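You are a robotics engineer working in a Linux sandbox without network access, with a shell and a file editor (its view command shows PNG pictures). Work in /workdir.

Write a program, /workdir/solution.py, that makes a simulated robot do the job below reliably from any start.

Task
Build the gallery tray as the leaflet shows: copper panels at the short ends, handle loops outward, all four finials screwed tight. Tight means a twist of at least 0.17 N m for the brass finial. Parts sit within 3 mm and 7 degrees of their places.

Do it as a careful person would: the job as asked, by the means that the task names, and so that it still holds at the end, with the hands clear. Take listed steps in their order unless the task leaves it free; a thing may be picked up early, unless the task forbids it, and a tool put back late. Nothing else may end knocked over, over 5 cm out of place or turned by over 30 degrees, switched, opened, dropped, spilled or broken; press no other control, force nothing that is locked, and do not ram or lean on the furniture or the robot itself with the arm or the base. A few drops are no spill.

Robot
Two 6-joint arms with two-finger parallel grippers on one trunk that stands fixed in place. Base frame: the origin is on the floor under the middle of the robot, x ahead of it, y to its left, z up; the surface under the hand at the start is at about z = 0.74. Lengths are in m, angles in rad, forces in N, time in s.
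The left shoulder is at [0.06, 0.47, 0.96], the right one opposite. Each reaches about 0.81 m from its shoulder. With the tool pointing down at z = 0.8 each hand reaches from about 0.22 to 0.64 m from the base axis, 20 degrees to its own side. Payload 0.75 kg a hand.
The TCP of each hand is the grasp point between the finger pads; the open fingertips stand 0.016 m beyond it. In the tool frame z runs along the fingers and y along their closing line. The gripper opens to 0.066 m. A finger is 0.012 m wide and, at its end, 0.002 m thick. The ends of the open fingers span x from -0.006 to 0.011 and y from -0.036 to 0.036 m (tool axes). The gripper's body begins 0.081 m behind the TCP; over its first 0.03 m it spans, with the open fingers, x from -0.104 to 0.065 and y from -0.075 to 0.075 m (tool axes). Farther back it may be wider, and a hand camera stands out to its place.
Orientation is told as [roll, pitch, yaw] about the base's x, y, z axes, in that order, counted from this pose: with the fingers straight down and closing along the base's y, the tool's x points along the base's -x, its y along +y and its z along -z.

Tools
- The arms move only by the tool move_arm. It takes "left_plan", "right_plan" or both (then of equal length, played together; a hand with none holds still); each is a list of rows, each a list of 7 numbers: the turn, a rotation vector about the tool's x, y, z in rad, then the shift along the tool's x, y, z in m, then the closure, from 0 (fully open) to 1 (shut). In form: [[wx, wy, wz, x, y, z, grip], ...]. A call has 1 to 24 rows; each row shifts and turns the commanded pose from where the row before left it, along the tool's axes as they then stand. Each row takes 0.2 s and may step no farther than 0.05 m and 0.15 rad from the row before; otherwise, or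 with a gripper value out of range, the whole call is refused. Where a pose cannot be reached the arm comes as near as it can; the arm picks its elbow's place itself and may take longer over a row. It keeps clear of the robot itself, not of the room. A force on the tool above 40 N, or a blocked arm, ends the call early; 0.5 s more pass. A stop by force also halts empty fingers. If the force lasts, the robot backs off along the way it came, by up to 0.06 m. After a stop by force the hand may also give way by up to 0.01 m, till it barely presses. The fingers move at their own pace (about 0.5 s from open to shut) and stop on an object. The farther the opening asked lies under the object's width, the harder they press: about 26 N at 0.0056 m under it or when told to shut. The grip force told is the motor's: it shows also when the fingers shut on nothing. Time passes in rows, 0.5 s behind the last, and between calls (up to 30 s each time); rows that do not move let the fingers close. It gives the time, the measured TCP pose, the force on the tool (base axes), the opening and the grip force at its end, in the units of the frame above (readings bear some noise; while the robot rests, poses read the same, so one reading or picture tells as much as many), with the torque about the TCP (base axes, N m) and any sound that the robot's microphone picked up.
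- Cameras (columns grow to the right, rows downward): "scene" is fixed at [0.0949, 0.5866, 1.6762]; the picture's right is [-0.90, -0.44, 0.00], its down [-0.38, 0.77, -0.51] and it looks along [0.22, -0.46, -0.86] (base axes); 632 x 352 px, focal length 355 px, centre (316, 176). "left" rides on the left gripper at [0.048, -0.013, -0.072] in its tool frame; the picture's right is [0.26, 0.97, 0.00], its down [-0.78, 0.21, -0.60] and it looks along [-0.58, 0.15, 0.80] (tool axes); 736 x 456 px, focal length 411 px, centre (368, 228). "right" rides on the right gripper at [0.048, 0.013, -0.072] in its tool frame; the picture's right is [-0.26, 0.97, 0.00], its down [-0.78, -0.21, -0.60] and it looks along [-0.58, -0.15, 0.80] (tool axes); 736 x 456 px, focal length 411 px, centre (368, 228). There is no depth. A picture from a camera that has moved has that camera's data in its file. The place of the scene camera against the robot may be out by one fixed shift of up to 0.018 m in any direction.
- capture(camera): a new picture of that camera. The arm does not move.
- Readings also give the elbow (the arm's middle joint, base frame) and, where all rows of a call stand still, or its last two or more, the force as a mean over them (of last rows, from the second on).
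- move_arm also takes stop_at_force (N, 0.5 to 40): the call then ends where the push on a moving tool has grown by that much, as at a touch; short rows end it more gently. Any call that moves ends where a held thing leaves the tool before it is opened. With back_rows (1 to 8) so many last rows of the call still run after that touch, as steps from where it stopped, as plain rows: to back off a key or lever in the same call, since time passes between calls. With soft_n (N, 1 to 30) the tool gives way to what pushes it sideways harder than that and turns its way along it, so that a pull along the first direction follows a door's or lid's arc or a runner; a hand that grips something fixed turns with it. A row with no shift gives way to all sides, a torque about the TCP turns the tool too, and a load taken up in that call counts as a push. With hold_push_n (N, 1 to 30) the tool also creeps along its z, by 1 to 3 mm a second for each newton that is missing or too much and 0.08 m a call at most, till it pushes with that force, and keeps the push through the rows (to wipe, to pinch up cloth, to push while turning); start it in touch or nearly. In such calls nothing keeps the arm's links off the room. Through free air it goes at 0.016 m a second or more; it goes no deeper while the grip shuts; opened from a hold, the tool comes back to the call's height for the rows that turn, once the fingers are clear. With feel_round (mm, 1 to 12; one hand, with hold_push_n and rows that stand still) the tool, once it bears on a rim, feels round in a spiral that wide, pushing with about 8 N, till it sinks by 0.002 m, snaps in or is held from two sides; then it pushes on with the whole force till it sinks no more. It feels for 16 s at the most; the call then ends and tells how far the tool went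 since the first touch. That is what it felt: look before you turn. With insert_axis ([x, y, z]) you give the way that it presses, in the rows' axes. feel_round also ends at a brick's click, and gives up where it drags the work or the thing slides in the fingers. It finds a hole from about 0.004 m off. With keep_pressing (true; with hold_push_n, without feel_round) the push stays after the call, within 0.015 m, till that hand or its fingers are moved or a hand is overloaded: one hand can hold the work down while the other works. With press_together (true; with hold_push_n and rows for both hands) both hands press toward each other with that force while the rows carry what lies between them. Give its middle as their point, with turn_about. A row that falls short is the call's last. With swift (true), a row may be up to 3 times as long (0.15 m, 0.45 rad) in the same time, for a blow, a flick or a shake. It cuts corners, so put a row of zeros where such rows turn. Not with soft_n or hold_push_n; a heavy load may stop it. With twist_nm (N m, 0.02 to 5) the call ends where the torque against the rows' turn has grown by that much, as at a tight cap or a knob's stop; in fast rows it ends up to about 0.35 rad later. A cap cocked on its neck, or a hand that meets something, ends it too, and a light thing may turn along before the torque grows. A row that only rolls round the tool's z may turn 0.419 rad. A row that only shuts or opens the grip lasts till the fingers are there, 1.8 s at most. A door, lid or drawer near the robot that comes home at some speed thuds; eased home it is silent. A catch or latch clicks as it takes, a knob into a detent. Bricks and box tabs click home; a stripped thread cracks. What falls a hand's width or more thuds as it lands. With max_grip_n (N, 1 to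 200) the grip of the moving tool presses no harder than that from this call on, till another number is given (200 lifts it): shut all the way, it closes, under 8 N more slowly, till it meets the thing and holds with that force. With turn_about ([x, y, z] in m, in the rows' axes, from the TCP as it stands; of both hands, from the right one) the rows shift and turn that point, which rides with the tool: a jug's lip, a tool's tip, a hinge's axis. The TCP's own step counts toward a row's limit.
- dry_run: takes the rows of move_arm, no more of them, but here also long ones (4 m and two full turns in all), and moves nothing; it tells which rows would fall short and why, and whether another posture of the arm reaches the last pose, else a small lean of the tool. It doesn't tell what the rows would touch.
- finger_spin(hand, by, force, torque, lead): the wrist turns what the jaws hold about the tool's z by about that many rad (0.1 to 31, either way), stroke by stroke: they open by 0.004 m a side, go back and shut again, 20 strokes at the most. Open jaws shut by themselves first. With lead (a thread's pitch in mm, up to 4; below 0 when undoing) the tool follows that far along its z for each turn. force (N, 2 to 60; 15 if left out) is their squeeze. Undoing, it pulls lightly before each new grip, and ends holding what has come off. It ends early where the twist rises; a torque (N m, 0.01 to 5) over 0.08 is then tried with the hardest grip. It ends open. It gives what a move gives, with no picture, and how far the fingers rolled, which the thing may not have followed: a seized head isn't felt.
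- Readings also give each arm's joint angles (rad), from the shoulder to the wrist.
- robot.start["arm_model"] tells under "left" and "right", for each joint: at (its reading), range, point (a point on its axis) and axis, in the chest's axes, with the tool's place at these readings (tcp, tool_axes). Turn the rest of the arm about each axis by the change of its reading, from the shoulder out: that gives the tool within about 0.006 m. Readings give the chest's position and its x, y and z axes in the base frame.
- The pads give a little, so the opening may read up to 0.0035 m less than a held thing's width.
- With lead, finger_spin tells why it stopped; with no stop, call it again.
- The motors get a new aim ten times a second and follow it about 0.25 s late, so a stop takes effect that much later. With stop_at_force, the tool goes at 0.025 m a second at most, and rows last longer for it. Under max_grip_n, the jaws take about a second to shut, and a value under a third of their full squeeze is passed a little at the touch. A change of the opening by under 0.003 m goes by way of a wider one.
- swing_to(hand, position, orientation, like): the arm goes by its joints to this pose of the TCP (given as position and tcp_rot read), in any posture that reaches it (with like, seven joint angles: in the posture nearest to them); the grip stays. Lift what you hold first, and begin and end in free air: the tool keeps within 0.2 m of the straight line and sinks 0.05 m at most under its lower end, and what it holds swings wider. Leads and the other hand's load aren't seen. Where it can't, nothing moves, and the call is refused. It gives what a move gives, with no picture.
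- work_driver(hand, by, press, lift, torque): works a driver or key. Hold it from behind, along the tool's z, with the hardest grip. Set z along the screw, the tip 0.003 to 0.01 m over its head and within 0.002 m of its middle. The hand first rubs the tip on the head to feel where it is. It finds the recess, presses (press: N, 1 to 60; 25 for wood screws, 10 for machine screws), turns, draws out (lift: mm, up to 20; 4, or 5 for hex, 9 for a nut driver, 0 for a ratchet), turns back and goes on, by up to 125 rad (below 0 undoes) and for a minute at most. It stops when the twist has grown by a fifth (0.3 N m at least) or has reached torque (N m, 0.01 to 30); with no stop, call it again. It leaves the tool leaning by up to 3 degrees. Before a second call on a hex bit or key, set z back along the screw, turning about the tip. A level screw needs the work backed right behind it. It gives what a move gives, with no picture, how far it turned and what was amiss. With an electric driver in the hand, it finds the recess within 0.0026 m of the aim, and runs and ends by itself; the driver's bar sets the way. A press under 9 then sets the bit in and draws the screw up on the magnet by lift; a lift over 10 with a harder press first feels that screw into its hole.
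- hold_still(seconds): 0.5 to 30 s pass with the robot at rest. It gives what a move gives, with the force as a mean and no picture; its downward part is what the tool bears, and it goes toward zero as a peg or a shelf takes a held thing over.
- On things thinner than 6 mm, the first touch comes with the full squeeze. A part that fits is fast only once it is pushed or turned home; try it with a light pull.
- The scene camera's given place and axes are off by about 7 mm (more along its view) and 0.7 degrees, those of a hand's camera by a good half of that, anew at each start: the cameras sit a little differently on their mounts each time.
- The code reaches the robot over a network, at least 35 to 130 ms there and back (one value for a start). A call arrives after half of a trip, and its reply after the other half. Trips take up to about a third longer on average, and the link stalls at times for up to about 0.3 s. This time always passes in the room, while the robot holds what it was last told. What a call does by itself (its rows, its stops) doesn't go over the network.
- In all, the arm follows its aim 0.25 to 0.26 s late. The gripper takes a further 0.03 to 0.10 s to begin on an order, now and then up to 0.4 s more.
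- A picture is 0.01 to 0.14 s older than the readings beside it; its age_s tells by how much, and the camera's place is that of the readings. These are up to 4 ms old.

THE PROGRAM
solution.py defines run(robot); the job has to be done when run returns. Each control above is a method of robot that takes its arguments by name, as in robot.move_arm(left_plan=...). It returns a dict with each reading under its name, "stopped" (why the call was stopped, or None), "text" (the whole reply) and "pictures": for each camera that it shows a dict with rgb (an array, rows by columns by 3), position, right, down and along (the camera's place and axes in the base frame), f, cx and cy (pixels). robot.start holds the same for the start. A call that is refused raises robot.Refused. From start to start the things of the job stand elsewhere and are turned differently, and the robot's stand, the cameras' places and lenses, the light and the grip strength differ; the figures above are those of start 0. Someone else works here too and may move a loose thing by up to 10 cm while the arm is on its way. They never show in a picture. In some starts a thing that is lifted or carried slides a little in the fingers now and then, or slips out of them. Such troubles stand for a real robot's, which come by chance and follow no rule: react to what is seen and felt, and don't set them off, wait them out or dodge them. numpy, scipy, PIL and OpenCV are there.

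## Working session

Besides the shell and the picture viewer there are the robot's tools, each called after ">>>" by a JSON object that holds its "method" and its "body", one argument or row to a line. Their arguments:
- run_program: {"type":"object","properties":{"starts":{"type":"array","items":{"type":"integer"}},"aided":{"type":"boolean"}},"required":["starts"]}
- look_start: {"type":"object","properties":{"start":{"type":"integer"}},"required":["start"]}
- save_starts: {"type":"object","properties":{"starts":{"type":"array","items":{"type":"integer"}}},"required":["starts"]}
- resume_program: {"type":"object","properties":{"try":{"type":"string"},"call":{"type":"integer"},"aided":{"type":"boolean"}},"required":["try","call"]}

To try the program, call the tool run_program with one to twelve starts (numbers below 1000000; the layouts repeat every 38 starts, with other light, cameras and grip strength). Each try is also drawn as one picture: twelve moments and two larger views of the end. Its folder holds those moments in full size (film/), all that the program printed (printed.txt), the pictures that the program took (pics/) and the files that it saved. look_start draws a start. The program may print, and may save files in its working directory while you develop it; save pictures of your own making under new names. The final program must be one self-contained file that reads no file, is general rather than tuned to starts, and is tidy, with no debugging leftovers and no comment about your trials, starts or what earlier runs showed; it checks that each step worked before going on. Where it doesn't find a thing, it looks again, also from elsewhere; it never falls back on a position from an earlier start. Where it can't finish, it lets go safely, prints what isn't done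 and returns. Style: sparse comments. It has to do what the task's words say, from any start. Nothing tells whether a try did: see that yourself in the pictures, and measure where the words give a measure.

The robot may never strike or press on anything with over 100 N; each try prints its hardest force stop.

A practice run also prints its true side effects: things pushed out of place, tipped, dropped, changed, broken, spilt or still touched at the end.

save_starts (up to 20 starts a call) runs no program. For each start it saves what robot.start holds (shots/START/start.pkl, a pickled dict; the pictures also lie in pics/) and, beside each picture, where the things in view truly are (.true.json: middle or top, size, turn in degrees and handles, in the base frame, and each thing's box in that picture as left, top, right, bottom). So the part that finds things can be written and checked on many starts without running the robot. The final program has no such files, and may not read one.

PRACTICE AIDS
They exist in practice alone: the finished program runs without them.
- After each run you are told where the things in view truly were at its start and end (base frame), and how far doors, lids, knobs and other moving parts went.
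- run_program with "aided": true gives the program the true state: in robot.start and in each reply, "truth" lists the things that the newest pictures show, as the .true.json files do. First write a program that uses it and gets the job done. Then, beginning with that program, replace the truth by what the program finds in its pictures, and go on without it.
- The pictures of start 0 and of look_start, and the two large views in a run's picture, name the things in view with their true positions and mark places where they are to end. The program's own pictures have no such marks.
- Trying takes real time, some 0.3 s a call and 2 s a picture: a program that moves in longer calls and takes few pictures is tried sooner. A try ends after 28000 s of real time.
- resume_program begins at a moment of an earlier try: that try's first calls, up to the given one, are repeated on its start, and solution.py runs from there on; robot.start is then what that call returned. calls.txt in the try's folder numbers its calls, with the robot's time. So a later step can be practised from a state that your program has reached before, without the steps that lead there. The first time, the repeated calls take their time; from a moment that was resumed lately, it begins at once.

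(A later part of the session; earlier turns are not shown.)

```bash
cd /workdir && cat src/40_calib.py src/45_scene.py
```

```text
# ---------------------------------------------------------------- self-calibration on the tray's inlay

def tray_guesses(pic, count=3):
    grey = pic.rgb.min(2)
    ground = cv2.morphologyEx(grey, cv2.MORPH_OPEN, np.ones((7, 7), np.uint8))
    paper = cv2.dilate(ground, np.ones((25, 25), np.uint8)) > 150
    metal = cv2.blur((pic.colours["brass"] | pic.colours["copper"]).astype(np.float32), (15, 15)) > 0.3
    lines = ((grey.astype(int) - ground > 35) & (ground < 90) & ~paper & ~metal).astype(np.float32)
    cell, half, middle = 0.002, np.array([0.3, 0.4]), np.array([0.43, 0])
    seen = pic.from_above(cv2.blur(lines, (3, 3)), shift(*middle, TABLE + FLOOR), half, cell)
    seen = cv2.GaussianBlur(seen, (0, 0), 2) - 0.5 * cv2.GaussianBlur(seen, (0, 0), 8)
    found = []
    for yaw in np.arange(0, PI, 6 * DEG):
        stamp = np.zeros((125, 125), np.float32)
        at = np.round(apply(flat(0, 0, 0, yaw), TRAY.inlay[:, :3])[:, :2] / cell).astype(int) + 62
        stamp[at[:, 1], at[:, 0]] = 1 + (np.abs(TRAY.inlay[:, 3:5]).max(1) > 0.9999)
        _, score, _, where = cv2.minMaxLoc(cv2.filter2D(seen, -1, stamp, borderType=cv2.BORDER_CONSTANT))
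        found.append((score, flat(*(middle - half + np.array(where) * cell), TABLE + FLOOR, yaw)))
    return [T for _, T in sorted(found, key=lambda f: -f[0])[:count]]


def find_inlay(pic, guess=None):
    """A fit of the bare tray that is free in all six ways, or None. The wrist may be far from its readings."""
    def starts():
        if guess is not None:
            yield guess, (3,)
            yield guess, (16, 10, 6, 4)
        other = copy(pic)
        for error in sorted(grid(*[range(-140, 141, 70)] * 2, [0]), key=norm):
            other.q = pic.q + np.r_[0, 0, 0, error]
            other.place()
            for T in tray_guesses(other):
                yield pic.camera @ other.to_camera @ T, (16, 12, 9, 6, 4)

    best, free = None, np.array([0.2] * 3 + [0.05] * 3)
    for tries, (T, radii) in enumerate(starts()):
        T = Fit({pic: TRAY.border}, T, T, free, radii).pose
        fit = Fit({pic: TRAY.inlay}, T, T, free)
        if fit.count > (best.count if best else 230) and fit.match > 0.6:
            best = fit
        if best and best.match > 0.8 - 0.005 * tries:
            break
    return best


class Calibration:
    """Joint offsets, feet and camera mounts of both arms, from views of the tray."""

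    SPREAD = np.array([0.03, 0.012, 0.025, 0.06, 0.05, 0.07] + [0.007, 0.007, 1e-5] + [0.004] * 3
                      + [0.0045] * 3 + [0.005] * 3)
    NOISE = np.diag([0.0007] * 3 + [0.0002] * 3) ** 2

    def __init__(self, arms):
        self.arms, self.views = arms, []
        self.x = np.zeros(36)
        self.cost = 0.0

    def tray(self, x=None, place=-1):
        px, py, yaw = (self.x if x is None else x)[36:].reshape(-1, 3)[place]
        return flat(px, py, TABLE + FLOOR, yaw)

    def solve(self, views, x):
        prior = 1 / np.r_[self.SPREAD, self.SPREAD, np.full(len(x) - 36, 100.0)] ** 2
        for _ in range(4):
            H, g, cost = np.diag(prior), -prior * x, prior @ x ** 2
            for arm, q, T, weight, place in views:
                own = np.arange(18) + 18 * self.arms.index(arm)

                def miss(y):
                    arm.calibrate(y[own])
                    return untwist(inv(arm.true_pose(q) @ arm.eye @ T) @ self.tray(y, place))

                r, J = miss(x), np.zeros((6, len(x)))
                for i in [*own, *range(36 + 3 * place, 39 + 3 * place)]:
                    J[:, i] = (miss(x + 1e-5 * (np.arange(len(x)) == i)) - r) / 1e-5
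                H += J.T @ weight @ J
                g -= J.T @ weight @ r
                cost += r @ weight @ r
            step = np.linalg.solve(H, g)
            x, cost = x + step, cost - step @ g
            if np.abs(step).max() < 0.002:
                break
        return x, cost

    def add(self, pic):
        found = find_inlay(pic, self.tray() if self.views else None)
        if found is None:
            return False
        half_turn = flat(0, 0, 0, PI * (found.pose[1, 0] < 0))
        seen, count = found.pose @ half_turn, len(self.views)
        turn = np.kron(np.eye(2), half_turn[:3, :3])
        weight = inv(0.1 * turn @ inv(found.information) @ turn + self.NOISE)
        options = [self.x] * bool(self.views) + [np.r_[self.x, seen[:2, 3], yaw_of(seen)]]
        for x in options:  # the second option: the tray has been moved
            views = self.views + [(pic.arm, pic.q, pic.to_camera @ seen, weight, (len(x) - 39) // 3)]
            x, cost = self.solve(views, x)
            if cost < self.cost + 50:
                self.views, self.x, self.cost = views, x, cost
                break
        for i, arm in enumerate(self.arms):
            arm.calibrate(self.x[18 * i:18 * i + 18])
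        return len(self.views) > count


def view_pose(arm, target, distance, yaw, tilt, roll=0, row=170):
    """A tool pose whose camera sees the target between the open fingers, at that picture row."""
    T = tool((0, 0, 0), yaw, tilt, roll)
    ray = np.array([0, (row - 228) / 411, 1])
    T[:3, 3] = target - apply(T @ arm.eye, distance * ray / norm(ray))
    return T


def calibration_poses(arm, centre):
    """Views of the tray over a wide range of the wrist's joints."""
    heading = np.arctan2(*(centre - arm.shoulder)[1::-1])
    options = []
    for yaw, tilt, roll, distance in itertools.product(range(-160, 161, 20), range(-35, 36, 10), range(-30, 31, 15),
                                                       (0.23, 0.28)):
        T = view_pose(arm, centre, distance, heading + yaw * DEG, tilt * DEG, roll * DEG)
        if T[2, 3] > TABLE + 0.125 and T[0, 3] < centre[0] + 0.06 and arm.reaches(T, 0.01):
            options.append((arm.motors(T), tilt, T))
    wanted = [(0, 0.8, 0), (0.4, 1.5, 0.6), (-0.4, 1.0, 1.3), (0.3, 1.1, 2.2), (-0.3, 1.6, 0.3), (0.4, 0.9, -0.5),
              (-0.3, 1.4, -1.3), (0, 1.0, -2.2)]
    return [min(options, key=lambda o: norm((o[0][3:] - w) * [1, 1, 1.5]) + 0.012 * max(0, -o[1]))[2] for w in wanted]


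# ---------------------------------------------------------------- what stands where

def slot(x, y, z, yaw=0):
    return flat(x * MM, y * MM, z * MM, yaw * DEG)


# The places in the tray's frame, in the leaflet's order.
SLOTS = {POST: [slot(x, y, 0) for x, y in STUDS],
         BRASS: [slot(x, y, 0) for x in (-62.5, 62.5) for y in (-62.5, 62.5)],
         COPPER: [slot(x, 0, 0, 90) for x in (-125, 125)],
         RAIL: [slot(0, y, 40) for y in (-62.5, 62.5)],
         HANDLE: [slot(125 * s, 0, 40, -90 * s) for s in (1, -1)],
         FINIAL: [slot(x, y, 53) for x, y in STUDS if x]}
PANELS = BRASS, COPPER
IN_RACK = shift(z=TABLE + 0.012)
LYING = pose(rot_x(PI / 2), (0, 0, 0.0015))
RESTS = {POST: [shift(), pose(rot_y(PI / 2), (0, 0, 0.01))], BRASS: [shift(), LYING], COPPER: [shift(), LYING], RAIL: [shift()],
         HANDLE: [shift()], FINIAL: [shift(), pose(rot_y(PI / 2), (0, 0, 0.012))]}
PLATFORM = [box(300, 700, 0, 836, -120), box(100, 100, 0, 870, 65, 470), box(100, 100, 0, 870, 65, -470)]
TABLE_TOP = box(1000, 1000, 0, TABLE / MM)


def leaflet_box(T, width=210):
    return T @ pose(rot_y(30 * DEG)) @ shift(0.1, 0, 0.15), np.array([100, width, 150]) * MM


def find_leaflet(pics, tray):
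    """The middle of the leaflet's lower edge: behind it the pictures show paper, before it none."""
    cell, half, middle = 0.005, np.array([0.2, 0.55]), tray[:2, 3] + [0.3, 0]
    paper, seen = (sum(pic.from_above((pic.clear & (pic.colours["paper"] | all_)).astype(np.float32),
                                      shift(*middle, TABLE), half, cell) for pic in pics) for all_ in (False, True))
    share = (paper - 0.4 * seen) / (seen + 0.3)
    cells, found = grid(range(-260, 261, 5), range(-260, 261, 5), [0])[:, [1, 0, 2]], []
    for yaw in np.arange(-40, 41, 2) * DEG:
        x, y, _ = (cells @ rot_z(yaw)).T.reshape(3, 105, 105)
        stamp = (np.abs(x) < 0.025) * (np.abs(y) < 0.245) * np.where((x > 0) & (np.abs(y) < 0.21), 1.0, -1.0)
        _, score, _, where = cv2.minMaxLoc(cv2.filter2D(share, -1, stamp, borderType=cv2.BORDER_CONSTANT))
        found.append((score / np.abs(stamp).sum(), flat(*(middle - half + np.array(where) * cell), TABLE, yaw)))
    score, T = max(found, key=lambda f: f[0])
    return T if score > 0.17 else None


def clearance(points, radii, boxes):
    """The smallest gap between some balls and some boxes, up to 3 cm."""
    if not boxes:
        return 0.03
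    middle = (points.max(0) + points.min(0)) / 2
    local, half = in_boxes(middle[None], boxes)
    near = norm(np.maximum(np.abs(local) - half, 0), axis=2)[:, 0] < (norm(points - middle, axis=1) + radii).max() + 0.03
    if not near.any():
        return 0.03
    local, half = in_boxes(points, list(itertools.compress(boxes, near)))
    return min(0.03, (norm(np.maximum(np.abs(local) - half, 0), axis=2) - radii).min())


def support(pics, things):
    """How well all pictures agree that these things, each a shape and a pose, are there."""
    scores, weights = np.zeros(len(things)), np.full(len(things), 0.3)
    for pic, (i, (shape, T)) in itertools.product(pics, enumerate(things)):
        marks = shape.marks_at(T)
        seen = pic.shows(apply(T, marks)).mean() ** 2 * min(1, 0.3 / apart(pic.camera, T)) ** 2
        if seen > 0.1:
            colour = colour_scores(pic, T[None], shape, marks)[0]
            scores[i] += seen * colour * (colour + edge_scores(pic, T[None], shape.sharp_edges, 1.5)[0])
            weights[i] += seen
    return scores / weights


class Part:
    def __init__(self, shape, T):
        self.shape, self.pose, self.slot, self.tight = shape, T, None, False

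    @property
    def middle(self):
        return apply(self.pose, self.shape.middle)


class Scene:
    def __init__(self, tray):
        self.tray, self.parts, self.rack, self.rack_slots = tray, [], [], []
        self.footing, self.last_seen = apply(tray, TRAY.corners), None
        self.leaflet = leaflet_box(shift(tray[0, 3] + 0.18, 0, TABLE), 700)

    def boxes(self, *without):
        parts = [b for part in self.parts if part not in without for b in part.shape.solid(part.pose)]
        return [self.leaflet] + self.rack + parts + (TRAY not in without) * TRAY.solid(self.tray)

    def screens(self):
        return PLATFORM + [self.leaflet]

    def loose(self, *shapes):
        return [part for part in self.parts if part.shape in shapes and part.slot is None]

    def missing(self, shape):
        return len(SLOTS[shape]) - sum(part.shape is shape for part in self.parts)

    def lose(self, part):
        self.parts.remove(part)
        self.last_seen = part.middle

    def open_slots(self, shape):
        return [S for S in SLOTS[shape] if not any(part.slot is S for part in self.parts)]

    def slack_finials(self):
        return [part for part in self.parts if part.shape is FINIAL and part.slot is not None and not part.tight]

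    def work_left(self, shape):
        return len(self.open_slots(shape)) + len(self.slack_finials()) * (shape is FINIAL)

    def seat_of(self, shape, T):
        """The open slot that a part at T sits in, if any. A finial may still stand on top of its thread."""
        for S, turn in itertools.product(self.open_slots(shape), shape.alike):
            off = inv(self.tray @ S) @ T @ turn
            miss = apply(off, shape.middle) - shape.middle
            if shape is FINIAL:
                miss[2] -= np.clip(miss[2], 0, 0.008)
            if norm(miss) < 0.0035 and angle(off, np.eye(3)) < (0.4 if shape is FINIAL else 0.003 / shape.half[0]):
                return S
        return None

    def vacant(self, T, part):
        """Whether no other loose part is in the way of the part at T."""
        boxes = [b for other in self.loose(*SLOTS) if other is not part for b in other.shape.solid(other.pose)]
        return clearance(apply(T, part.shape.edges[:, :3]), 0, boxes) > 0.01

    def over_tray(self, points):
        return (np.abs(apply(inv(self.tray), points)[..., :2]) < TRAY.half[:2]).all(-1)

    def on_table(self, points):
        """Whether the points lie among the places where things have stood."""
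        hull = cv2.convexHull((self.footing[:, :2] / MM).astype(np.float32))
        return all(cv2.pointPolygonTest(hull, (p[:2] / MM).tolist(), True) > -10 for p in points)

    def riders(self):
        return [part for part in self.parts if self.over_tray(part.middle)]

    def anchored(self, T):
        """A function that gives the pose T; if that is over the tray, it moves along with it."""
        seat, on_tray = inv(self.tray) @ T, self.over_tray(T[:3, 3])
        return lambda: self.tray @ seat if on_tray else T

    def move_tray(self, T):
        for part in self.riders():
            part.pose = T @ inv(self.tray) @ part.pose
        self.tray = T

    def gather(self, pics, sightings):
        """Adds the missing parts from sightings (shape, fit), the best borne out first."""
        things = [(shape, fit.pose) for shape, fit in sightings]
        scores = support(pics, things) + [fit.match * fit.seen / 2 for _, fit in sightings]
        for score, (shape, T) in sorted(zip(scores, things), key=lambda rated: -rated[0]):
            inside = apply(T, np.vstack([shape.marks, shape.edges[::4, :3]]))
            if score > 0.7 and self.missing(shape) and clearance(inside, 0, self.boxes(TRAY)[len(self.rack) + 1:]) > 0.001:
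                self.parts.append(Part(shape, T))
                self.footing = np.vstack([self.footing, apply(T, shape.corners)])
                self.parts[-1].score = score  # DEV

    def sight(self, pic, shape):
        """The parts of a shape that a picture shows laid out ready."""
        def allowed(middles):
            return ~self.over_tray(middles) & ~pic.hidden(middles, [self.leaflet])

        rest = IN_RACK if shape in PANELS else shift(z=TABLE)
        return [(shape, fit) for fit in detect(pic, shape, self.hint(pic, shape) > 0.9, rest, self.boxes(), allowed)]

    def rests(self, shape):
        """For each side that a part can rest on, its poses on the table, the tray and the rack."""
        on_rack = [0.012 if shape in PANELS and T[2, 2] > 0.9 else 0.022 for T in RESTS[shape]]
        return [[shift(z=TABLE + z) @ T for z in (0, FLOOR, rack)] for T, rack in zip(RESTS[shape], on_rack)]

    def hint(self, pic, shape):
        """1 where the picture shows the shape's colour and nothing known explains it, 0.4 where it cannot tell."""
        known = [self.leaflet] + TRAY.solid(self.tray)[1:] * (shape.colour == "brass")
        alike, other = ([b for part in self.parts if (part.shape.colour == shape.colour) == same
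                         for b in part.shape.solid(part.pose)] for same in (True, False))
        unsure = pic.covered(known + alike) | ~pic.clear
        return np.where(pic.patches(shape.colour) & ~unsure, 1, 0.4 * (unsure | pic.covered(other))).astype(np.float32)

    def can_rest(self, shape, T):
        """Whether a part at T would touch something without being inside it."""
        boxes, outline = self.boxes() + [TABLE_TOP], apply(T, np.vstack([shape.corners, shape.edges[:, :3]]))
        return self.seat_of(shape, T) is not None or (
            clearance(apply(T, [shape.middle]) + 0.003 * Z, 0, boxes) > 0.0015 and clearance(outline, 0, boxes) < 0.005)

    def best_guess(self, shape, pics):
        """The best fit to the pictures of a part that is not yet known, however it lies; or None."""
        hints = {pic: self.hint(pic, shape) for pic in pics}
        fits = [find_tumbled(shape, rests, leaning, hints, self.boxes())
                for rests in self.rests(shape) for leaning in (False, True)]
        return max([fit for fit in fits if fit and self.can_rest(shape, fit.pose)], key=lambda fit: fit.worth, default=None)

    def recover(self, pics):
        """Adds the missing parts that pictures of one spot from several sides show."""
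        for shape in SLOTS:
            while self.missing(shape) and (fit := self.best_guess(shape, pics)) and fit.worth > 45:
                part = Part(shape, fit.pose)
                part.slot = self.seat_of(shape, fit.pose)
                if part.slot is not None:
                    part.pose = self.tray @ part.slot
                self.parts.append(part)
                log('    found', shape.name, fit.worth, fit.match, apply(fit.pose, shape.middle) * 1e3, np.abs(fit.pose[2, :3]) * 10, 'SEATED' * (part.slot is not None))

    def find_rack(self):
        self.rack_slots = [part.pose for part in self.loose(*PANELS)]
        for T in self.rack_slots[:1]:
            x, y, _ = apply(inv(T), [P[:3, 3] for P in self.rack_slots]).T / MM
            B, half = box(36, np.ptp(y) / 2 + 20, -12, 10, x.mean(), y.mean())
            self.rack = [(T @ B, half)]
```

```bash
cd /workdir && cat src/50_plan.py src/60_job.py src/65_see.py
```

```text
# ---------------------------------------------------------------- planning

TRAVEL_HEIGHT = TABLE + 0.105
DETOUR = 3.0


@cache
def hand_balls(side, *gaps):
    """Balls that fill the hand at these openings, in the tool frame: centres and radii."""
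    finger = [(x, 15.5, z, 12) for x in (-2, 12) for z in (-38, -52, -66)]
    for u, v in itertools.product(np.linspace(0, 1, 10) ** 1.3, np.linspace(0, 1, 5)):
        tip, root = np.array([8 - 9.5 * v, 1, 15.7, 1.1]), np.array([8 - 33 * v, 11.5 + 3 * v, -29 - 11 * v, 9.5])
        finger.append(tip + u * (root - tip))
    body = [(x, y, -87, 16) for x in (-26, -10, 6) for y in np.linspace(-62, 62, 7)]
    body += [(x, 0, -118, 27) for x in (-95, -65, -35)] + [(0, 0, z, 45) for z in (-140, -190)]
    body += [(53, -15 * side, -80, 12), (40, -15 * side, -100, 12)]
    fingers = [(np.array(finger) + [0, gap / 2 / MM, 0, 0]) * [1, s, 1, 1] for s in (1, -1) for gap in gaps]
    balls = np.vstack(fingers + [body]) * MM
    return balls[:, :3], balls[:, 3]


class Grasp:
    """A hold across the y of a frame in the part: at x along it, with the fingertips down to the height tip."""

    def __init__(self, width, spare, tip, x, tilt, frame=np.eye(4), cost=0):
        c, s = np.cos(tilt * DEG), abs(np.sin(tilt * DEG))
        pads = tool(np.array([x, 0, tip + 5.25 * s + 4 * c]) * MM, 0, tilt * DEG)
        self.pose = frame @ pads @ shift(-0.00325 * min(1, 3 * s), 0, -0.0125)
        self.width, self.opening, self.edgewise = width * MM, (width + 2 * spare) * MM, frame is PANEL_FACE
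        self.x, self.tilt, self.cost = x, tilt, cost + (x / 40) ** 2 / 2

    def passes_to(self, other):
        return self.edgewise and not other.edgewise and abs(self.x - other.x) >= 50 and other.x * other.tilt <= 0


def grasps(width, spare, tip, offsets, tilts, **options):
    """Grasps at all these offsets and tilts, and their mirror images."""
    ways = {(s * x, s * tilt) for x in offsets for tilt in tilts for s in (1, -1)}
    return [Grasp(width, spare, tip, x, tilt, **options) for x, tilt in sorted(ways)]


PANEL_FACE, POST_FACE = (pose(rot_x(PI / 2), (0, *shape.half[1:])) for shape in (BRASS, POST))
GRASPS = {POST: grasps(20, 8, 20, [0], (0, 10, 20, 30, 38, 45)),
          BRASS: grasps(3, 9, 19, range(-30, 31, 15), (0, 10, 20, 30, 38, 45)),
          RAIL: grasps(22, 7, 1.5, range(-100, 101, 20), (0, 15, 30, 45)),
          HANDLE: [grasp for yaw in (0, PI) for grasp in
                   grasps(24, 6, 4, (-15, 0, 15), (0, 10, 20, 30, 40), frame=flat(0, 0, 0, yaw))],
          FINIAL: grasps(23, 7, 3.5, [0], (0, 15, 30, 45, 55))}
# For parts that have toppled or lie in a tight spot.
RARE_GRASPS = {POST: grasps(20, 8, 20, [0], (55, 70, 90)) + grasps(20, 4, 29, (-7, 0, 7), (0, 20, 45, 65, 90), cost=1)
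               + grasps(40, 5, 5, [0], (0, 30), frame=POST_FACE, cost=1),
               BRASS: grasps(3, 4, 31, range(-48, 49, 16), (0, 20, 40), cost=1)
               + grasps(39, 5, 0, (-20, -35), (0, 15, 30), frame=PANEL_FACE),
               RAIL: grasps(22, 3, 3, range(-100, 101, 25), (0, 30), cost=1),
               HANDLE: grasps(24, 3, 7, range(-50, 51, 25), (0, 30), cost=1),
               FINIAL: grasps(23, 3, 3.5, [0], (0, 20, 45, 70, 90), cost=1)}
GRASPS[COPPER], RARE_GRASPS[COPPER] = GRASPS[BRASS], RARE_GRASPS[BRASS]


def hover(T, drop=0.02):
    """The pose over T at which a thing that hangs down by drop passes over everything."""
    return shift(z=max(0.02, TRAVEL_HEIGHT + drop - T[2, 3])) @ T


def pose_cost(arm, T, gaps, boxes, margin=0):
    """How awkward a pose of the hand is; infinite if it is out of reach or too close to something."""
    if not arm.reaches(T, margin / 2):
        return np.inf
    (centres, radii), q = hand_balls(arm.side, *gaps), arm.motors(T)
    balls, radii = apply(T, centres) + 0.003 * Z, radii + margin  # lifted, as the fingertips may touch down
    room = clearance(balls, radii, boxes)
    if min(room, (balls[:, 2] - radii).min() - TABLE) < 0.002:
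        return np.inf
    own = clearance(apply(forward(arm.shoulder, q), centres), radii, PLATFORM)
    if min(own, clearance(balls, radii - 0.01, PLATFORM)) < 0.002:
        return np.inf
    cramped = sum(max(0, 1 - gap / 0.01) ** 2 for gap in (room, own))
    strain = max(0, (arm.stretch(T) - 0.55) / 0.03) ** 2 + max(0, (q[1] - 1.14) / 0.04) ** 2
    failures = sum(apart(T, S) < 0.02 and angle(T, S) < 0.25 for S in arm.setbacks)
    return 3 * cramped + strain + 0.3 * q[3] ** 2 + (q[5] / 3) ** 4 + 0.05 / q[4] ** 2 + 2 * DETOUR * failures


def free_cost(arm, T, boxes):
    return pose_cost(arm, T, [OPEN], boxes, 0.01)


def view_of(arms, point, scene, distance=0.28, size=0.02, near=None, avoid=()):
    """An arm and a pose from which its camera looks down on the square round a point; or None.

    The hand is turned like near if that is given, and looks from another side than in the pictures to avoid.
    """
    options, best, boxes = [], (np.inf, None), scene.boxes()
    for arm, turn, tilt, farther in itertools.product(arms, range(-150, 151, 30), range(-30, 41, 10), (0, 0.06)):
        heading = np.arctan2(*(point - arm.shoulder)[1::-1]) if near is None else yaw_of(near) + PI
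        T = view_pose(arm, point, distance + farther, heading + turn * DEG, tilt * DEG, row=130)
        alike = sum(max(0, 0.7 - apart(T @ arm.eye, pic.camera) / distance) for pic in avoid)
        options.append((abs(tilt) / 10 + abs(turn) / 40 + 20 * farther + 10 * alike, arm, T))
    for cost, arm, T in sorted(options, key=first):
        if cost < best[0] and T[2, 3] > TRAVEL_HEIGHT + 0.02:
            hidden = View(arm, arm.motors(T)).hidden(point + size * SQUARE, scene.screens())
            best = min(best, (cost + free_cost(arm, T, boxes) + 12 * hidden.mean(), (arm, T)), key=first)
    return best[1]


def meeting(giver, taker, grasp, boxes):
    """The giver's pose for a hand-over, and the like pose of the panel in which the taker gets it."""
    options = []
    for S, tilt, turn in itertools.product(giver.part.shape.alike, *[range(-45, 46, 15)] * 2):
        T = tool((0.34, 0, 0.92), roll=-giver.side * PI / 4) @ pose(rot_y(tilt * DEG) @ rot_z(turn * DEG))
        P = T @ giver.hold @ S
        if (giver.hold @ S)[0, 0] < 0 and P[2, 2] > 0.3:
            taking = sum(free_cost(taker, P @ shift(z=z) @ grasp.pose, boxes) for z in (0, 0.1)) / 2
            options.append((free_cost(giver, T, boxes) + taking + (tilt ** 2 + turn ** 2) / 2000, T, S))
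    cost, T, S = min(options, key=first)
    if cost == np.inf:
        raise Failed("the hands cannot meet")
    return T, S


class Place:
    """A pose for a part, with the cost of each arm and grasp there, and the cost of going on from there."""

    def __init__(self, T, costs, slot=None, onward=0):
        self.pose, self.costs, self.turns, self.slot, self.onward = T, costs.min(2), costs.argmin(2), slot, onward


Move = namedtuple("Move", "cost part arm grasp turn place slot")
Slide = namedtuple("Slide", "cost part arm touch step")


class Planner:
    """Finds the ways in which some grasps get parts of one shape to their slots."""

    def __init__(self, scene, arms, shape, rare=False):
        self.scene, self.arms, self.shape = scene, arms, shape
        self.grasps = GRASPS[shape] + RARE_GRASPS[shape] * rare
        self.swaps = np.array([[DETOUR if a.passes_to(b) else np.inf for b in self.grasps] for a in self.grasps])
        self.no_way = np.full((len(arms), len(self.grasps), len(shape.alike)), np.inf)

    def place(self, T, boxes, slot=None, onward=0):
        shape, costs = self.shape, self.no_way.copy()
        low = shape.heights(T)[0]
        for (j, grasp), (k, S) in itertools.product(enumerate(self.grasps), enumerate(shape.alike)):
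            H = T @ S @ grasp.pose
            if H[2, 2] > -0.55 or abs(H[2, 1]) > 0.8 or slot is not None and shape is FINIAL and grasp.tilt:
                continue
            tilt = np.arccos(min(1, -H[2, 2])) / DEG
            cost = grasp.cost + (tilt / 35) ** 2 / 2 + (tilt / 32) ** 4 * (slot is not None and shape is POST)
            for i, arm in enumerate(self.arms):
                if arm.reaches(hover(H, H[2, 3] - low)):
                    costs[i, j, k] = cost + pose_cost(arm, H, (grasp.width, grasp.opening), boxes)
        return Place(T, costs, slot, onward)

    def source(self, part):
        for i, arm in enumerate(self.arms):
            if arm.part is part:
                costs, j = self.no_way.copy(), self.grasps.index(arm.grasp)
                costs[i, j], costs[1 - i, :, 0] = np.inf if arm.grasp.edgewise else 0, self.swaps[j]
                return Place(part.pose, costs)
        return self.place(part.pose, self.scene.boxes(part))

    def move(self, part, source, targets):
        total = source.costs + [target.costs + target.onward for target in targets]
        n, i, j = np.unravel_index(total.argmin(), total.shape)
        target, alike = targets[n], self.shape.alike
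        return Move(total.min(), part, self.arms[i], self.grasps[j], alike[source.turns[i, j]],
                    self.scene.anchored(target.pose @ alike[target.turns[i, j]]), target.slot)

    def free_poses(self, part, rest, turns, count):
        """Poses in which a part can be set down to be taken anew, the handiest for both arms first."""
        scene, shape = self.scene, self.shape
        spots = [(norm(p[:2] - [0.3, 0]) + RANDOM.uniform(0, 0.12), p, turn)
                 for p in grid(range(220, 621, 15), range(-300, 301, 30), [0]) for turn in turns]
        found, boxes = [], scene.boxes(part) + PLATFORM
        for cost, p, turn in sorted(spots, key=first):
            raised = scene.over_tray(p) and shape not in PANELS
            T = flat(*p[:2], TABLE + FLOOR * raised, yaw_of(scene.tray) + turn * DEG) @ rest
            room = clearance(apply(shift(z=0.02 * raised) @ T, shape.edges[::3, :3]), 0, boxes)
            corners = apply(T, shape.corners)
            if room > 0.008 and (scene.over_tray(corners).all() if raised else scene.on_table(corners)):
                found.append((cost - 3 * room, T))
                if len(found) > 5 * count:
                    break
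        return [T for _, T in sorted(found, key=first)[:count]]

    def halfway_poses(self, part):
        """Each with what a stop there costs."""
        scene, shape = self.scene, self.shape
        if shape in PANELS:
            grooves = [scene.tray @ S for S in [slot(0, 0, 0, 90)] + scene.open_slots(shape)]
            if len(self.grasps) == len(GRASPS[shape]):
                return [(T, DETOUR) for T in grooves if scene.vacant(T, part)]
            return ([(T, DETOUR) for T in grooves + scene.rack_slots if scene.vacant(T, part)]
                    + [(T, 3 * DETOUR) for T in self.free_poses(part, shift(), range(0, 180, 30), 8)])
        turns = {FINIAL: [0], POST: (0, 30, 60), RAIL: (0, 15, -15), HANDLE: range(0, 360, 30)}[shape]
        poses = self.free_poses(part, shift(), turns, 40)
        if abs(part.pose[2, 2]) < 0.9:
            poses += [T for rest in RESTS[shape][1:] for T in self.free_poses(part, rest, range(0, 360, 30), 30)]
        return [(T, DETOUR) for T in poses]

    def route(self, part, source, goal):
        """The first move on the best way to the goal, with stops and a hand-over where they help."""
        boxes = self.scene.boxes(part)
        stops = [(self.place(T, boxes, onward=np.inf), cost) for T, cost in self.halfway_poses(part)]
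        places = [goal] + [stop for stop, _ in stops]
        for _ in range(3):
            onward = np.min([place.costs + place.onward for place in places], 0)
            for stop, cost in stops:
                stop.onward = cost + (stop.costs + onward).min()
        in_the_air = Place(part.pose, (onward[::-1, None] + self.swaps).min(2, keepdims=True))
        return self.move(part, source, places + [in_the_air])

    def touch_cost(self, arm, T, boxes):
        return pose_cost(arm, T, [0], boxes) if arm.reaches(hover(T)) else np.inf

    def best_draw(self, rail, goal):
        """The slide, with the fingertips in one of its holes, that makes a rail handiest."""
        scene, boxes = self.scene, self.scene.boxes(rail)
        touches = [(arm, hole, tool(rail.middle + rail.pose[:3, 0] * hole + RAIL.half[2] * Z, yaw * DEG, tilt * DEG)
                    @ shift(*-FINGER[0][0])) for arm, hole, yaw, tilt in
                   itertools.product(self.arms, (-0.125, 0, 0.125), range(0, 360, 15), (25, 35, 45))]
        touches = [(arm, hole, T) for arm, hole, T in touches if self.touch_cost(arm, T, boxes) < np.inf]
        outline, best = apply(rail.pose, RAIL.edges[::4, :3]), Slide(np.inf, rail, None, None, None)
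        for step in grid(range(-90, 91, 15), range(-120, 121, 40), [0]):
            if step.any() and scene.on_table(apply(rail.pose, RAIL.corners * 0.7) + step) and all(
                    clearance(outline + u * step, 0, boxes) > 0.013 * u for u in (0.25, 0.5, 0.75, 1)):
                cost = self.move(rail, self.place(shift(*step) @ rail.pose, boxes), [goal]).cost + DETOUR + 10 * norm(step)
                along, across, _ = step @ rail.pose[:3, :3]
                for arm, hole, T in touches:
                    if cost < best.cost and (not hole or along * np.sign(hole) > 4 * abs(across)):
                        effort = sum(self.touch_cost(arm, P, boxes) for P in (T, shift(*step) @ T))
                        effort += 0.5 * T[:3, 2] @ step / norm(step)
                        touch = inv(rail.pose) @ shift(z=-0.007) @ T
                        best = min(best, Slide(cost + effort, rail, arm, touch, step), key=first)
        return best

    def best_push(self, part):
        """The push with the shut fingertips that best gets a part out of a tight spot."""
        scene, boxes, best = self.scene, self.scene.boxes(part), Slide(np.inf, part, None, None, None)
        outline = apply(part.pose, self.shape.sharp_edges[:, :3])
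        for heading in np.arange(0, 2 * PI, PI / 8) + yaw_of(level_frame(self.shape, part.pose)):
            step, (along, across, up) = rot_z(heading) @ X * 0.04, ((outline - part.middle) @ rot_z(heading)).T
            rear = outline[np.argmin(along + np.abs(across) + 0.3 * np.abs(up))]
            room = sum(min(0.01, clearance(outline + 0.004 * Z + u * step, 0, boxes + PLATFORM)) for u in (0.3, 0.5, 0.8))
            after = self.place(shift(*0.8 * step) @ part.pose, boxes).costs.min()
            cost = min(after, 12) + 400 * (0.03 - room) + 20 * (not scene.on_table([part.middle + step]))
            for arm, turn, tilt, (back, low) in itertools.product(self.arms, range(0, 360, 45), (-30, 0, 30),
                                                                  ((0.2, -0.0015), (0.3, -0.0015), (0.2, 0.004))):
                if cost < best.cost:
                    T = tool(rear - back * step + low * Z, heading + turn * DEG, tilt * DEG) @ shift(-0.003, 0, -0.0165)
                    effort = self.touch_cost(arm, T, scene.boxes()) + self.touch_cost(arm, shift(*step) @ T, boxes)
                    effort += 500 * max(0, low) + abs(tilt) / 60 + RANDOM.random()
                    best = min(best, Slide(cost + effort, part, arm, inv(part.pose) @ T, step), key=first)
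        return best

    def next_move(self, parts, slots):
        """The best move for one of these parts: straight to a slot if that is easy, or else on the way there."""
        scene = self.scene
        sources = [self.source(part) for part in parts]
        goals = [self.place(scene.tray @ S, scene.boxes() if parts[1:] else scene.boxes(*parts), S) for S in slots]
        moves = [[self.move(part, source, [goal]) for goal in goals] for part, source in zip(parts, sources)]
        pairs = zip(*linear_sum_assignment([[min(move.cost, 100) for move in row] for row in moves]))
        # Panels change hands in open slots, so the hardest goes first; other parts make room for each other.
        for i, j in sorted(pairs, key=lambda pair: moves[pair[0]][pair[1]].cost, reverse=self.shape in PANELS):
            best, part = moves[i][j], parts[i]
            if best.cost > DETOUR and sources[i].costs.min() < np.inf:
                best = self.route(part, sources[i], goals[j])
            if self.shape is RAIL and best.cost > 2 * DETOUR and all(arm.part is None for arm in self.arms):
                best = min(best, self.best_draw(part, goals[j]), key=first)
            if best.cost < np.inf:
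                break
        return best, slots[j]


# ---------------------------------------------------------------- getting about and looking

def parked(arm):
    return tool((0.32, 0.48 * arm.side, 0.95))


class Workplace:
    def __init__(self, robot):
        self.robot = robot
        self.arms = [Arm(robot, "left"), Arm(robot, "right")]
        self.scene = None
        self.busy = None

    def rise(self, arm):
        """Straight up till the hand and its load are over everything, drawing in where the reach ends."""
        T = arm.true_pose(arm.goal)
        low = arm.part.shape.heights(T @ arm.hold)[0] if arm.part else T[2, 3] - 0.02
        if low < TRAVEL_HEIGHT - 0.005:
            top = hover(T, T[2, 3] - low)
            while arm.stretch(top) > REACH:
                top = shift(*0.01 * (arm.shoulder - top[:3, 3])[:2]) @ top
            arm.follow(arm.line(blend(T, top, 0.4), 0.01) + arm.line(top, 0.02, blend(T, top, 0.4)))
        if not arm.in_step:
            arm.get_in_step()

    def travel(self, arm, T):
        if self.busy not in (None, arm):
            self.travel(self.busy, parked(self.busy))
        self.busy = arm
        self.rise(arm)
        A = arm.true_pose(arm.goal)
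        centres, radii = hand_balls(arm.side, OPEN)
        if arm.part:
            load = apply(arm.hold, arm.part.shape.corners)
            centres, radii = np.vstack([centres, load]), np.r_[radii, np.zeros(len(load))]
        boxes = PLATFORM + (self.scene.boxes(arm.part) if self.scene else [])
        middle, ways = arm.true_pose((arm.motors(A) + arm.motors(T)) / 2), [arm.arc(A, T)]
        for inward, up in itertools.product((0, 0.15, 0.3), (0.03, 0.08)):
            via = shift(*inward * (arm.shoulder - middle[:3, 3])[:2], max(A[2, 3], T[2, 3]) - middle[2, 3] + up) @ middle
            if arm.reaches(via):
                ways.append(arm.arc(A, via) + arm.arc(via, T))
        arm.follow(max(ways, key=lambda way: min(0.015, *[clearance(apply(P, centres), radii, boxes) for P in way])
                       - 1e-4 * len(way)))

    def look_at(self, point, arm=None, **options):
        """A picture of a point, by that arm if it can take one; or None."""
        view = arm and view_of([arm], point, self.scene, **options) or view_of(self.arms, point, self.scene, **options)
        if not view:
            return None
        arm, T = view
        self.rise(arm)
        arm.spread(0 if arm.part else OPEN)
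        self.travel(arm, T)
        return arm.look()

    def calibrate(self):
        for arm in self.arms:
            arm.get_in_step(parked(arm))
        calibration, pics = Calibration(self.arms), []
        for arm in self.arms:
            for dx, dy in (0, 0), (0.04, -0.08), (0.04, 0.08), (-0.05, -0.08), (-0.05, 0.08), (0, -0.16), (0, 0.16):
                centre = calibration.tray()[:3, 3] if calibration.views else np.array([0.42, 0, TABLE])
                self.travel(arm, view_pose(arm, centre + [dx, dy, 0], 0.33, -arm.side * 70 * DEG, 20 * DEG, row=140))
                if calibration.add(arm.look()):
                    break
            else:
                raise Failed("the tray was not found")
            for T in calibration_poses(arm, calibration.tray()[:3, 3]):
                self.travel(arm, T)
                pics.append(arm.look())
                calibration.add(pics[-1])
        log('calibrated', len(calibration.views), calibration.cost, calibration.x[36:] * 1e3, calibration.x[:6] * 1e3, calibration.x[18:24] * 1e3)
        for pic in pics:
            pic.place()
        self.scene = Scene(calibration.tray())
        self.calx = calibration.x  # DEV
        return pics

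    def sweep(self, points):
        """Pictures that together show the table round all these points."""
        pics = []
        for point in points:
            square = point + 0.055 * SQUARE
            if not any(norm(pic.camera[:3, 3] - point) < 0.36 and pic.shows(square).all()
                       and not pic.hidden(square, self.scene.screens()).any() for pic in pics):
                pic = self.look_at(point, size=0.055)
                if pic:
                    pics.append(pic)
                    yield pic

    def table_points(self):
        rows = [grid((255, 380, 505, 630)[::1 - 2 * (i % 2)], [y], [20]) for i, y in enumerate(range(-540, 541, 120))]
        return np.vstack(rows) + [0, self.scene.tray[1, 3] / 2, TABLE]

    def survey(self):
        pics = self.calibrate()
        scene = self.scene
        pics += filter(None, [self.look_at(scene.tray[:3, 3] + [0.22, y, 0], self.arms[1], distance=0.4) for y in (0.1, -0.1)])
        leaflet = find_leaflet(pics, scene.tray)
        if leaflet is not None:
            scene.leaflet = leaflet_box(leaflet)
        close = list(self.sweep(p for p in self.table_points() if not scene.over_tray(p)))
        scene.gather(pics + close, [seen for pic in close for shape in SLOTS for seen in scene.sight(pic, shape)])
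        scene.find_rack()
        log('leaflet', None if leaflet is None else (leaflet[:2, 3] * 1e3, yaw_of(leaflet) / DEG), len(close), {s.name: scene.missing(s) for s in SLOTS})
        pickle.dump(dict(tray=scene.tray, leaflet=scene.leaflet, rack=scene.rack, x=self.calx, parts=[(p.shape.name, p.pose, p.score) for p in scene.parts]), open('scene.pkl', 'wb'))  # DEV


class Observer(Workplace):
    def see_tray(self, pic, near, least=20, play=1):
        """Refits the tray. True: the picture pins it down at the pose near; False: it is elsewhere; None: unclear."""
        scene, arm = self.scene, pic.arm
        boxes = scene.boxes(arm.part) + (arm.part.shape.solid(pic.tcp @ arm.hold) if arm.part else [])
        T = flat(*scene.tray[:2, 3], TABLE + FLOOR, yaw_of(scene.tray))
        edges = facing(pic, scene.tray, TRAY.edges, boxes)
        edges = edges[~pic.at(pic.colours["white"], pic.pixels(apply(T, edges[:, :3])))]
        fit = refit(pic, T, edges, pose(T[:3, :3], [*near[:2, 3], TABLE + FLOOR]),
                    np.array([1, 1, 15 * play, 2.5 * play, 2.5 * play, 0.5]) * MM)
        log('    tray', fit.count, fit.match, fit.x * 1e3, fit.doubt * 1e3)
        if fit.surplus < least:
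            return False if fit.surplus < -15 else None
        scene.move_tray(fit.pose)
        return True if fit.doubt[3:5].max() < 0.0004 else None

    def see_load(self, pic):
        """Refits the held part, which can only have slid or turned between the pads."""
        arm, shape = pic.arm, pic.arm.part.shape
        T = pic.tcp @ arm.hold
        if shape in PANELS and not arm.grasp.edgewise:
            score, found, _ = match_flowers(pic, T, 0.3)
            seen = score > 0.36 or score > 0.22 and apart(T, found) < 0.003 and angle(T, found) < 0.035
            log('    load', score, untwist(inv(T) @ found) * 1e3)
        else:
            S, pads = pic.tcp @ arm.first_hold, pic.tcp @ shift(z=0.01)
            kept = Fit({pic: facing(pic, S, shape.edges, shape.solid(S))}, S, pads, np.array([10, 18, 15, 2, 0.4, 2]) * MM)
            slid = refit(pic, T, facing(pic, T, shape.edges, shape.solid(T)), pads, np.array([10, 60, 15, 2.5, 0.4, 2]) * MM)
            fit = slid if slid.count > kept.count * (1 + 8 * slid.doubt[1]) + 1 else kept
            found, seen = fit.pose, fit.match > 0.4
            log('    load', kept.count, slid.count, fit.match, untwist(inv(pads) @ found @ inv(S) @ pads) * 1e3, slid.doubt[1] * 1e3)
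        if seen:
            arm.hold = inv(pic.tcp) @ found

    def see_taken_panel(self, pic):
        """The camera grazes the panel's face, so the known height has to tell how far off its flowers are."""
        T = pic.tcp @ pic.arm.hold
        score, found, spot = match_flowers(pic, T, 0)
        ray = spot - pic.camera[:3, 3]
        log('    taken', score, untwist(inv(T) @ found) * 1e3)
        found = shift(*ray * (T - found)[2, 3] / ray[2]) @ found
        if score > 0.2 and apart(T, found) < (0.006 if score > 0.33 else 0.003):
            pic.arm.hold = inv(pic.tcp) @ found

    def see_part(self, pic, part, play):
        fit = locate(pic, part.shape, part.pose, self.scene.boxes(part), play)
        log('    part', *((fit.count, fit.match, fit.colour, untwist(inv(part.pose) @ fit.pose) * 1e3) if fit else ['none']))
        seen = fit and (fit.match + fit.colour / 2 > 0.8 and fit.colour > 0.3 or part.shape is POST and fit.match > 0.55)
        if seen:
            part.pose = fit.pose
        return bool(seen)

    def check_part(self, part, arm, near, point, distance=0.21, play=0.004):
        """Looks for a part where it should be, if need be from a second side."""
        pics = []
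        for farther in 0, 0.04:
            pic = self.look_at(point, arm, distance=distance + farther, near=near, avoid=pics)
            if pic:
                if self.scene.over_tray(part.middle):
                    self.see_tray(pic, part.pose)
                if self.see_part(pic, part, play):
                    return
                pics.append(pic)
        self.scene.lose(part)
        raise Failed(f"a {part.shape.name} is not where it should be")

    def find_tray(self, arm):
        """Looks at the whole tray, wherever it has got to."""
        scene = self.scene
        for aside in (0, 0), (0, 0.07), (0, -0.07), (0.07, 0), (-0.07, 0):
            pic = self.look_at(scene.tray[:3, 3] + [*aside, 0], arm, distance=0.3)
            if pic:
                if self.see_tray(pic, scene.tray, 35):
                    return
                before = scene.tray
                for T in tray_guesses(pic):
                    scene.move_tray(T @ flat(0, 0, 0, PI * (angle(T, before) > PI / 2)))
                    if self.see_tray(pic, T, 70, 2):
                        return
                scene.move_tray(before)
        raise Failed("the tray is not to be seen")

    def inspect(self, point):
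        """Looks at a spot from three sides, to strike off the parts that have left it and to add missing ones."""
        scene, pics, point = self.scene, [], np.r_[point[:2], TABLE + 0.02]
        log('INSPECT', point * 1e3)
        for _ in range(3):
            pics += filter(None, [self.look_at(point, distance=0.36 if scene.missing(RAIL) else 0.26, size=0.04, avoid=pics)])
        for part in scene.loose(*SLOTS):
            if norm(part.middle - point) < 0.07 and not any(self.see_part(pic, part, 0.004) for pic in pics):
                log('    gone', part.shape.name, part.middle * 1e3)
                scene.parts.remove(part)
        scene.recover(pics)

    def seek(self):
        """Looks for the missing parts: where one was last seen, then wherever a sweep over the table suggests one."""
        scene = self.scene
        self.find_tray(self.busy)
        visited = [] if scene.last_seen is None else [scene.last_seen]
        for point in visited:
            self.inspect(point)
        scene.last_seen = None
        points = self.table_points() + RANDOM.uniform(-0.03, 0.03) * Y
        pics = self.sweep(sorted(points, key=lambda p: sum(norm(p - point) for point in visited)))
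        while any(map(scene.missing, SLOTS)) and (pic := next(pics, None)):
            for shape in filter(scene.missing, SLOTS):
                fit = scene.best_guess(shape, [pic])
                log('    guess', shape.name, *((fit.worth, apply(fit.pose, shape.middle) * 1e3) if fit else ()))
                if fit and fit.worth > 22 and all(norm((apply(fit.pose, shape.middle) - p)[:2]) > 0.025 for p in visited):
                    visited.append(apply(fit.pose, shape.middle))
                    self.inspect(visited[-1])
```

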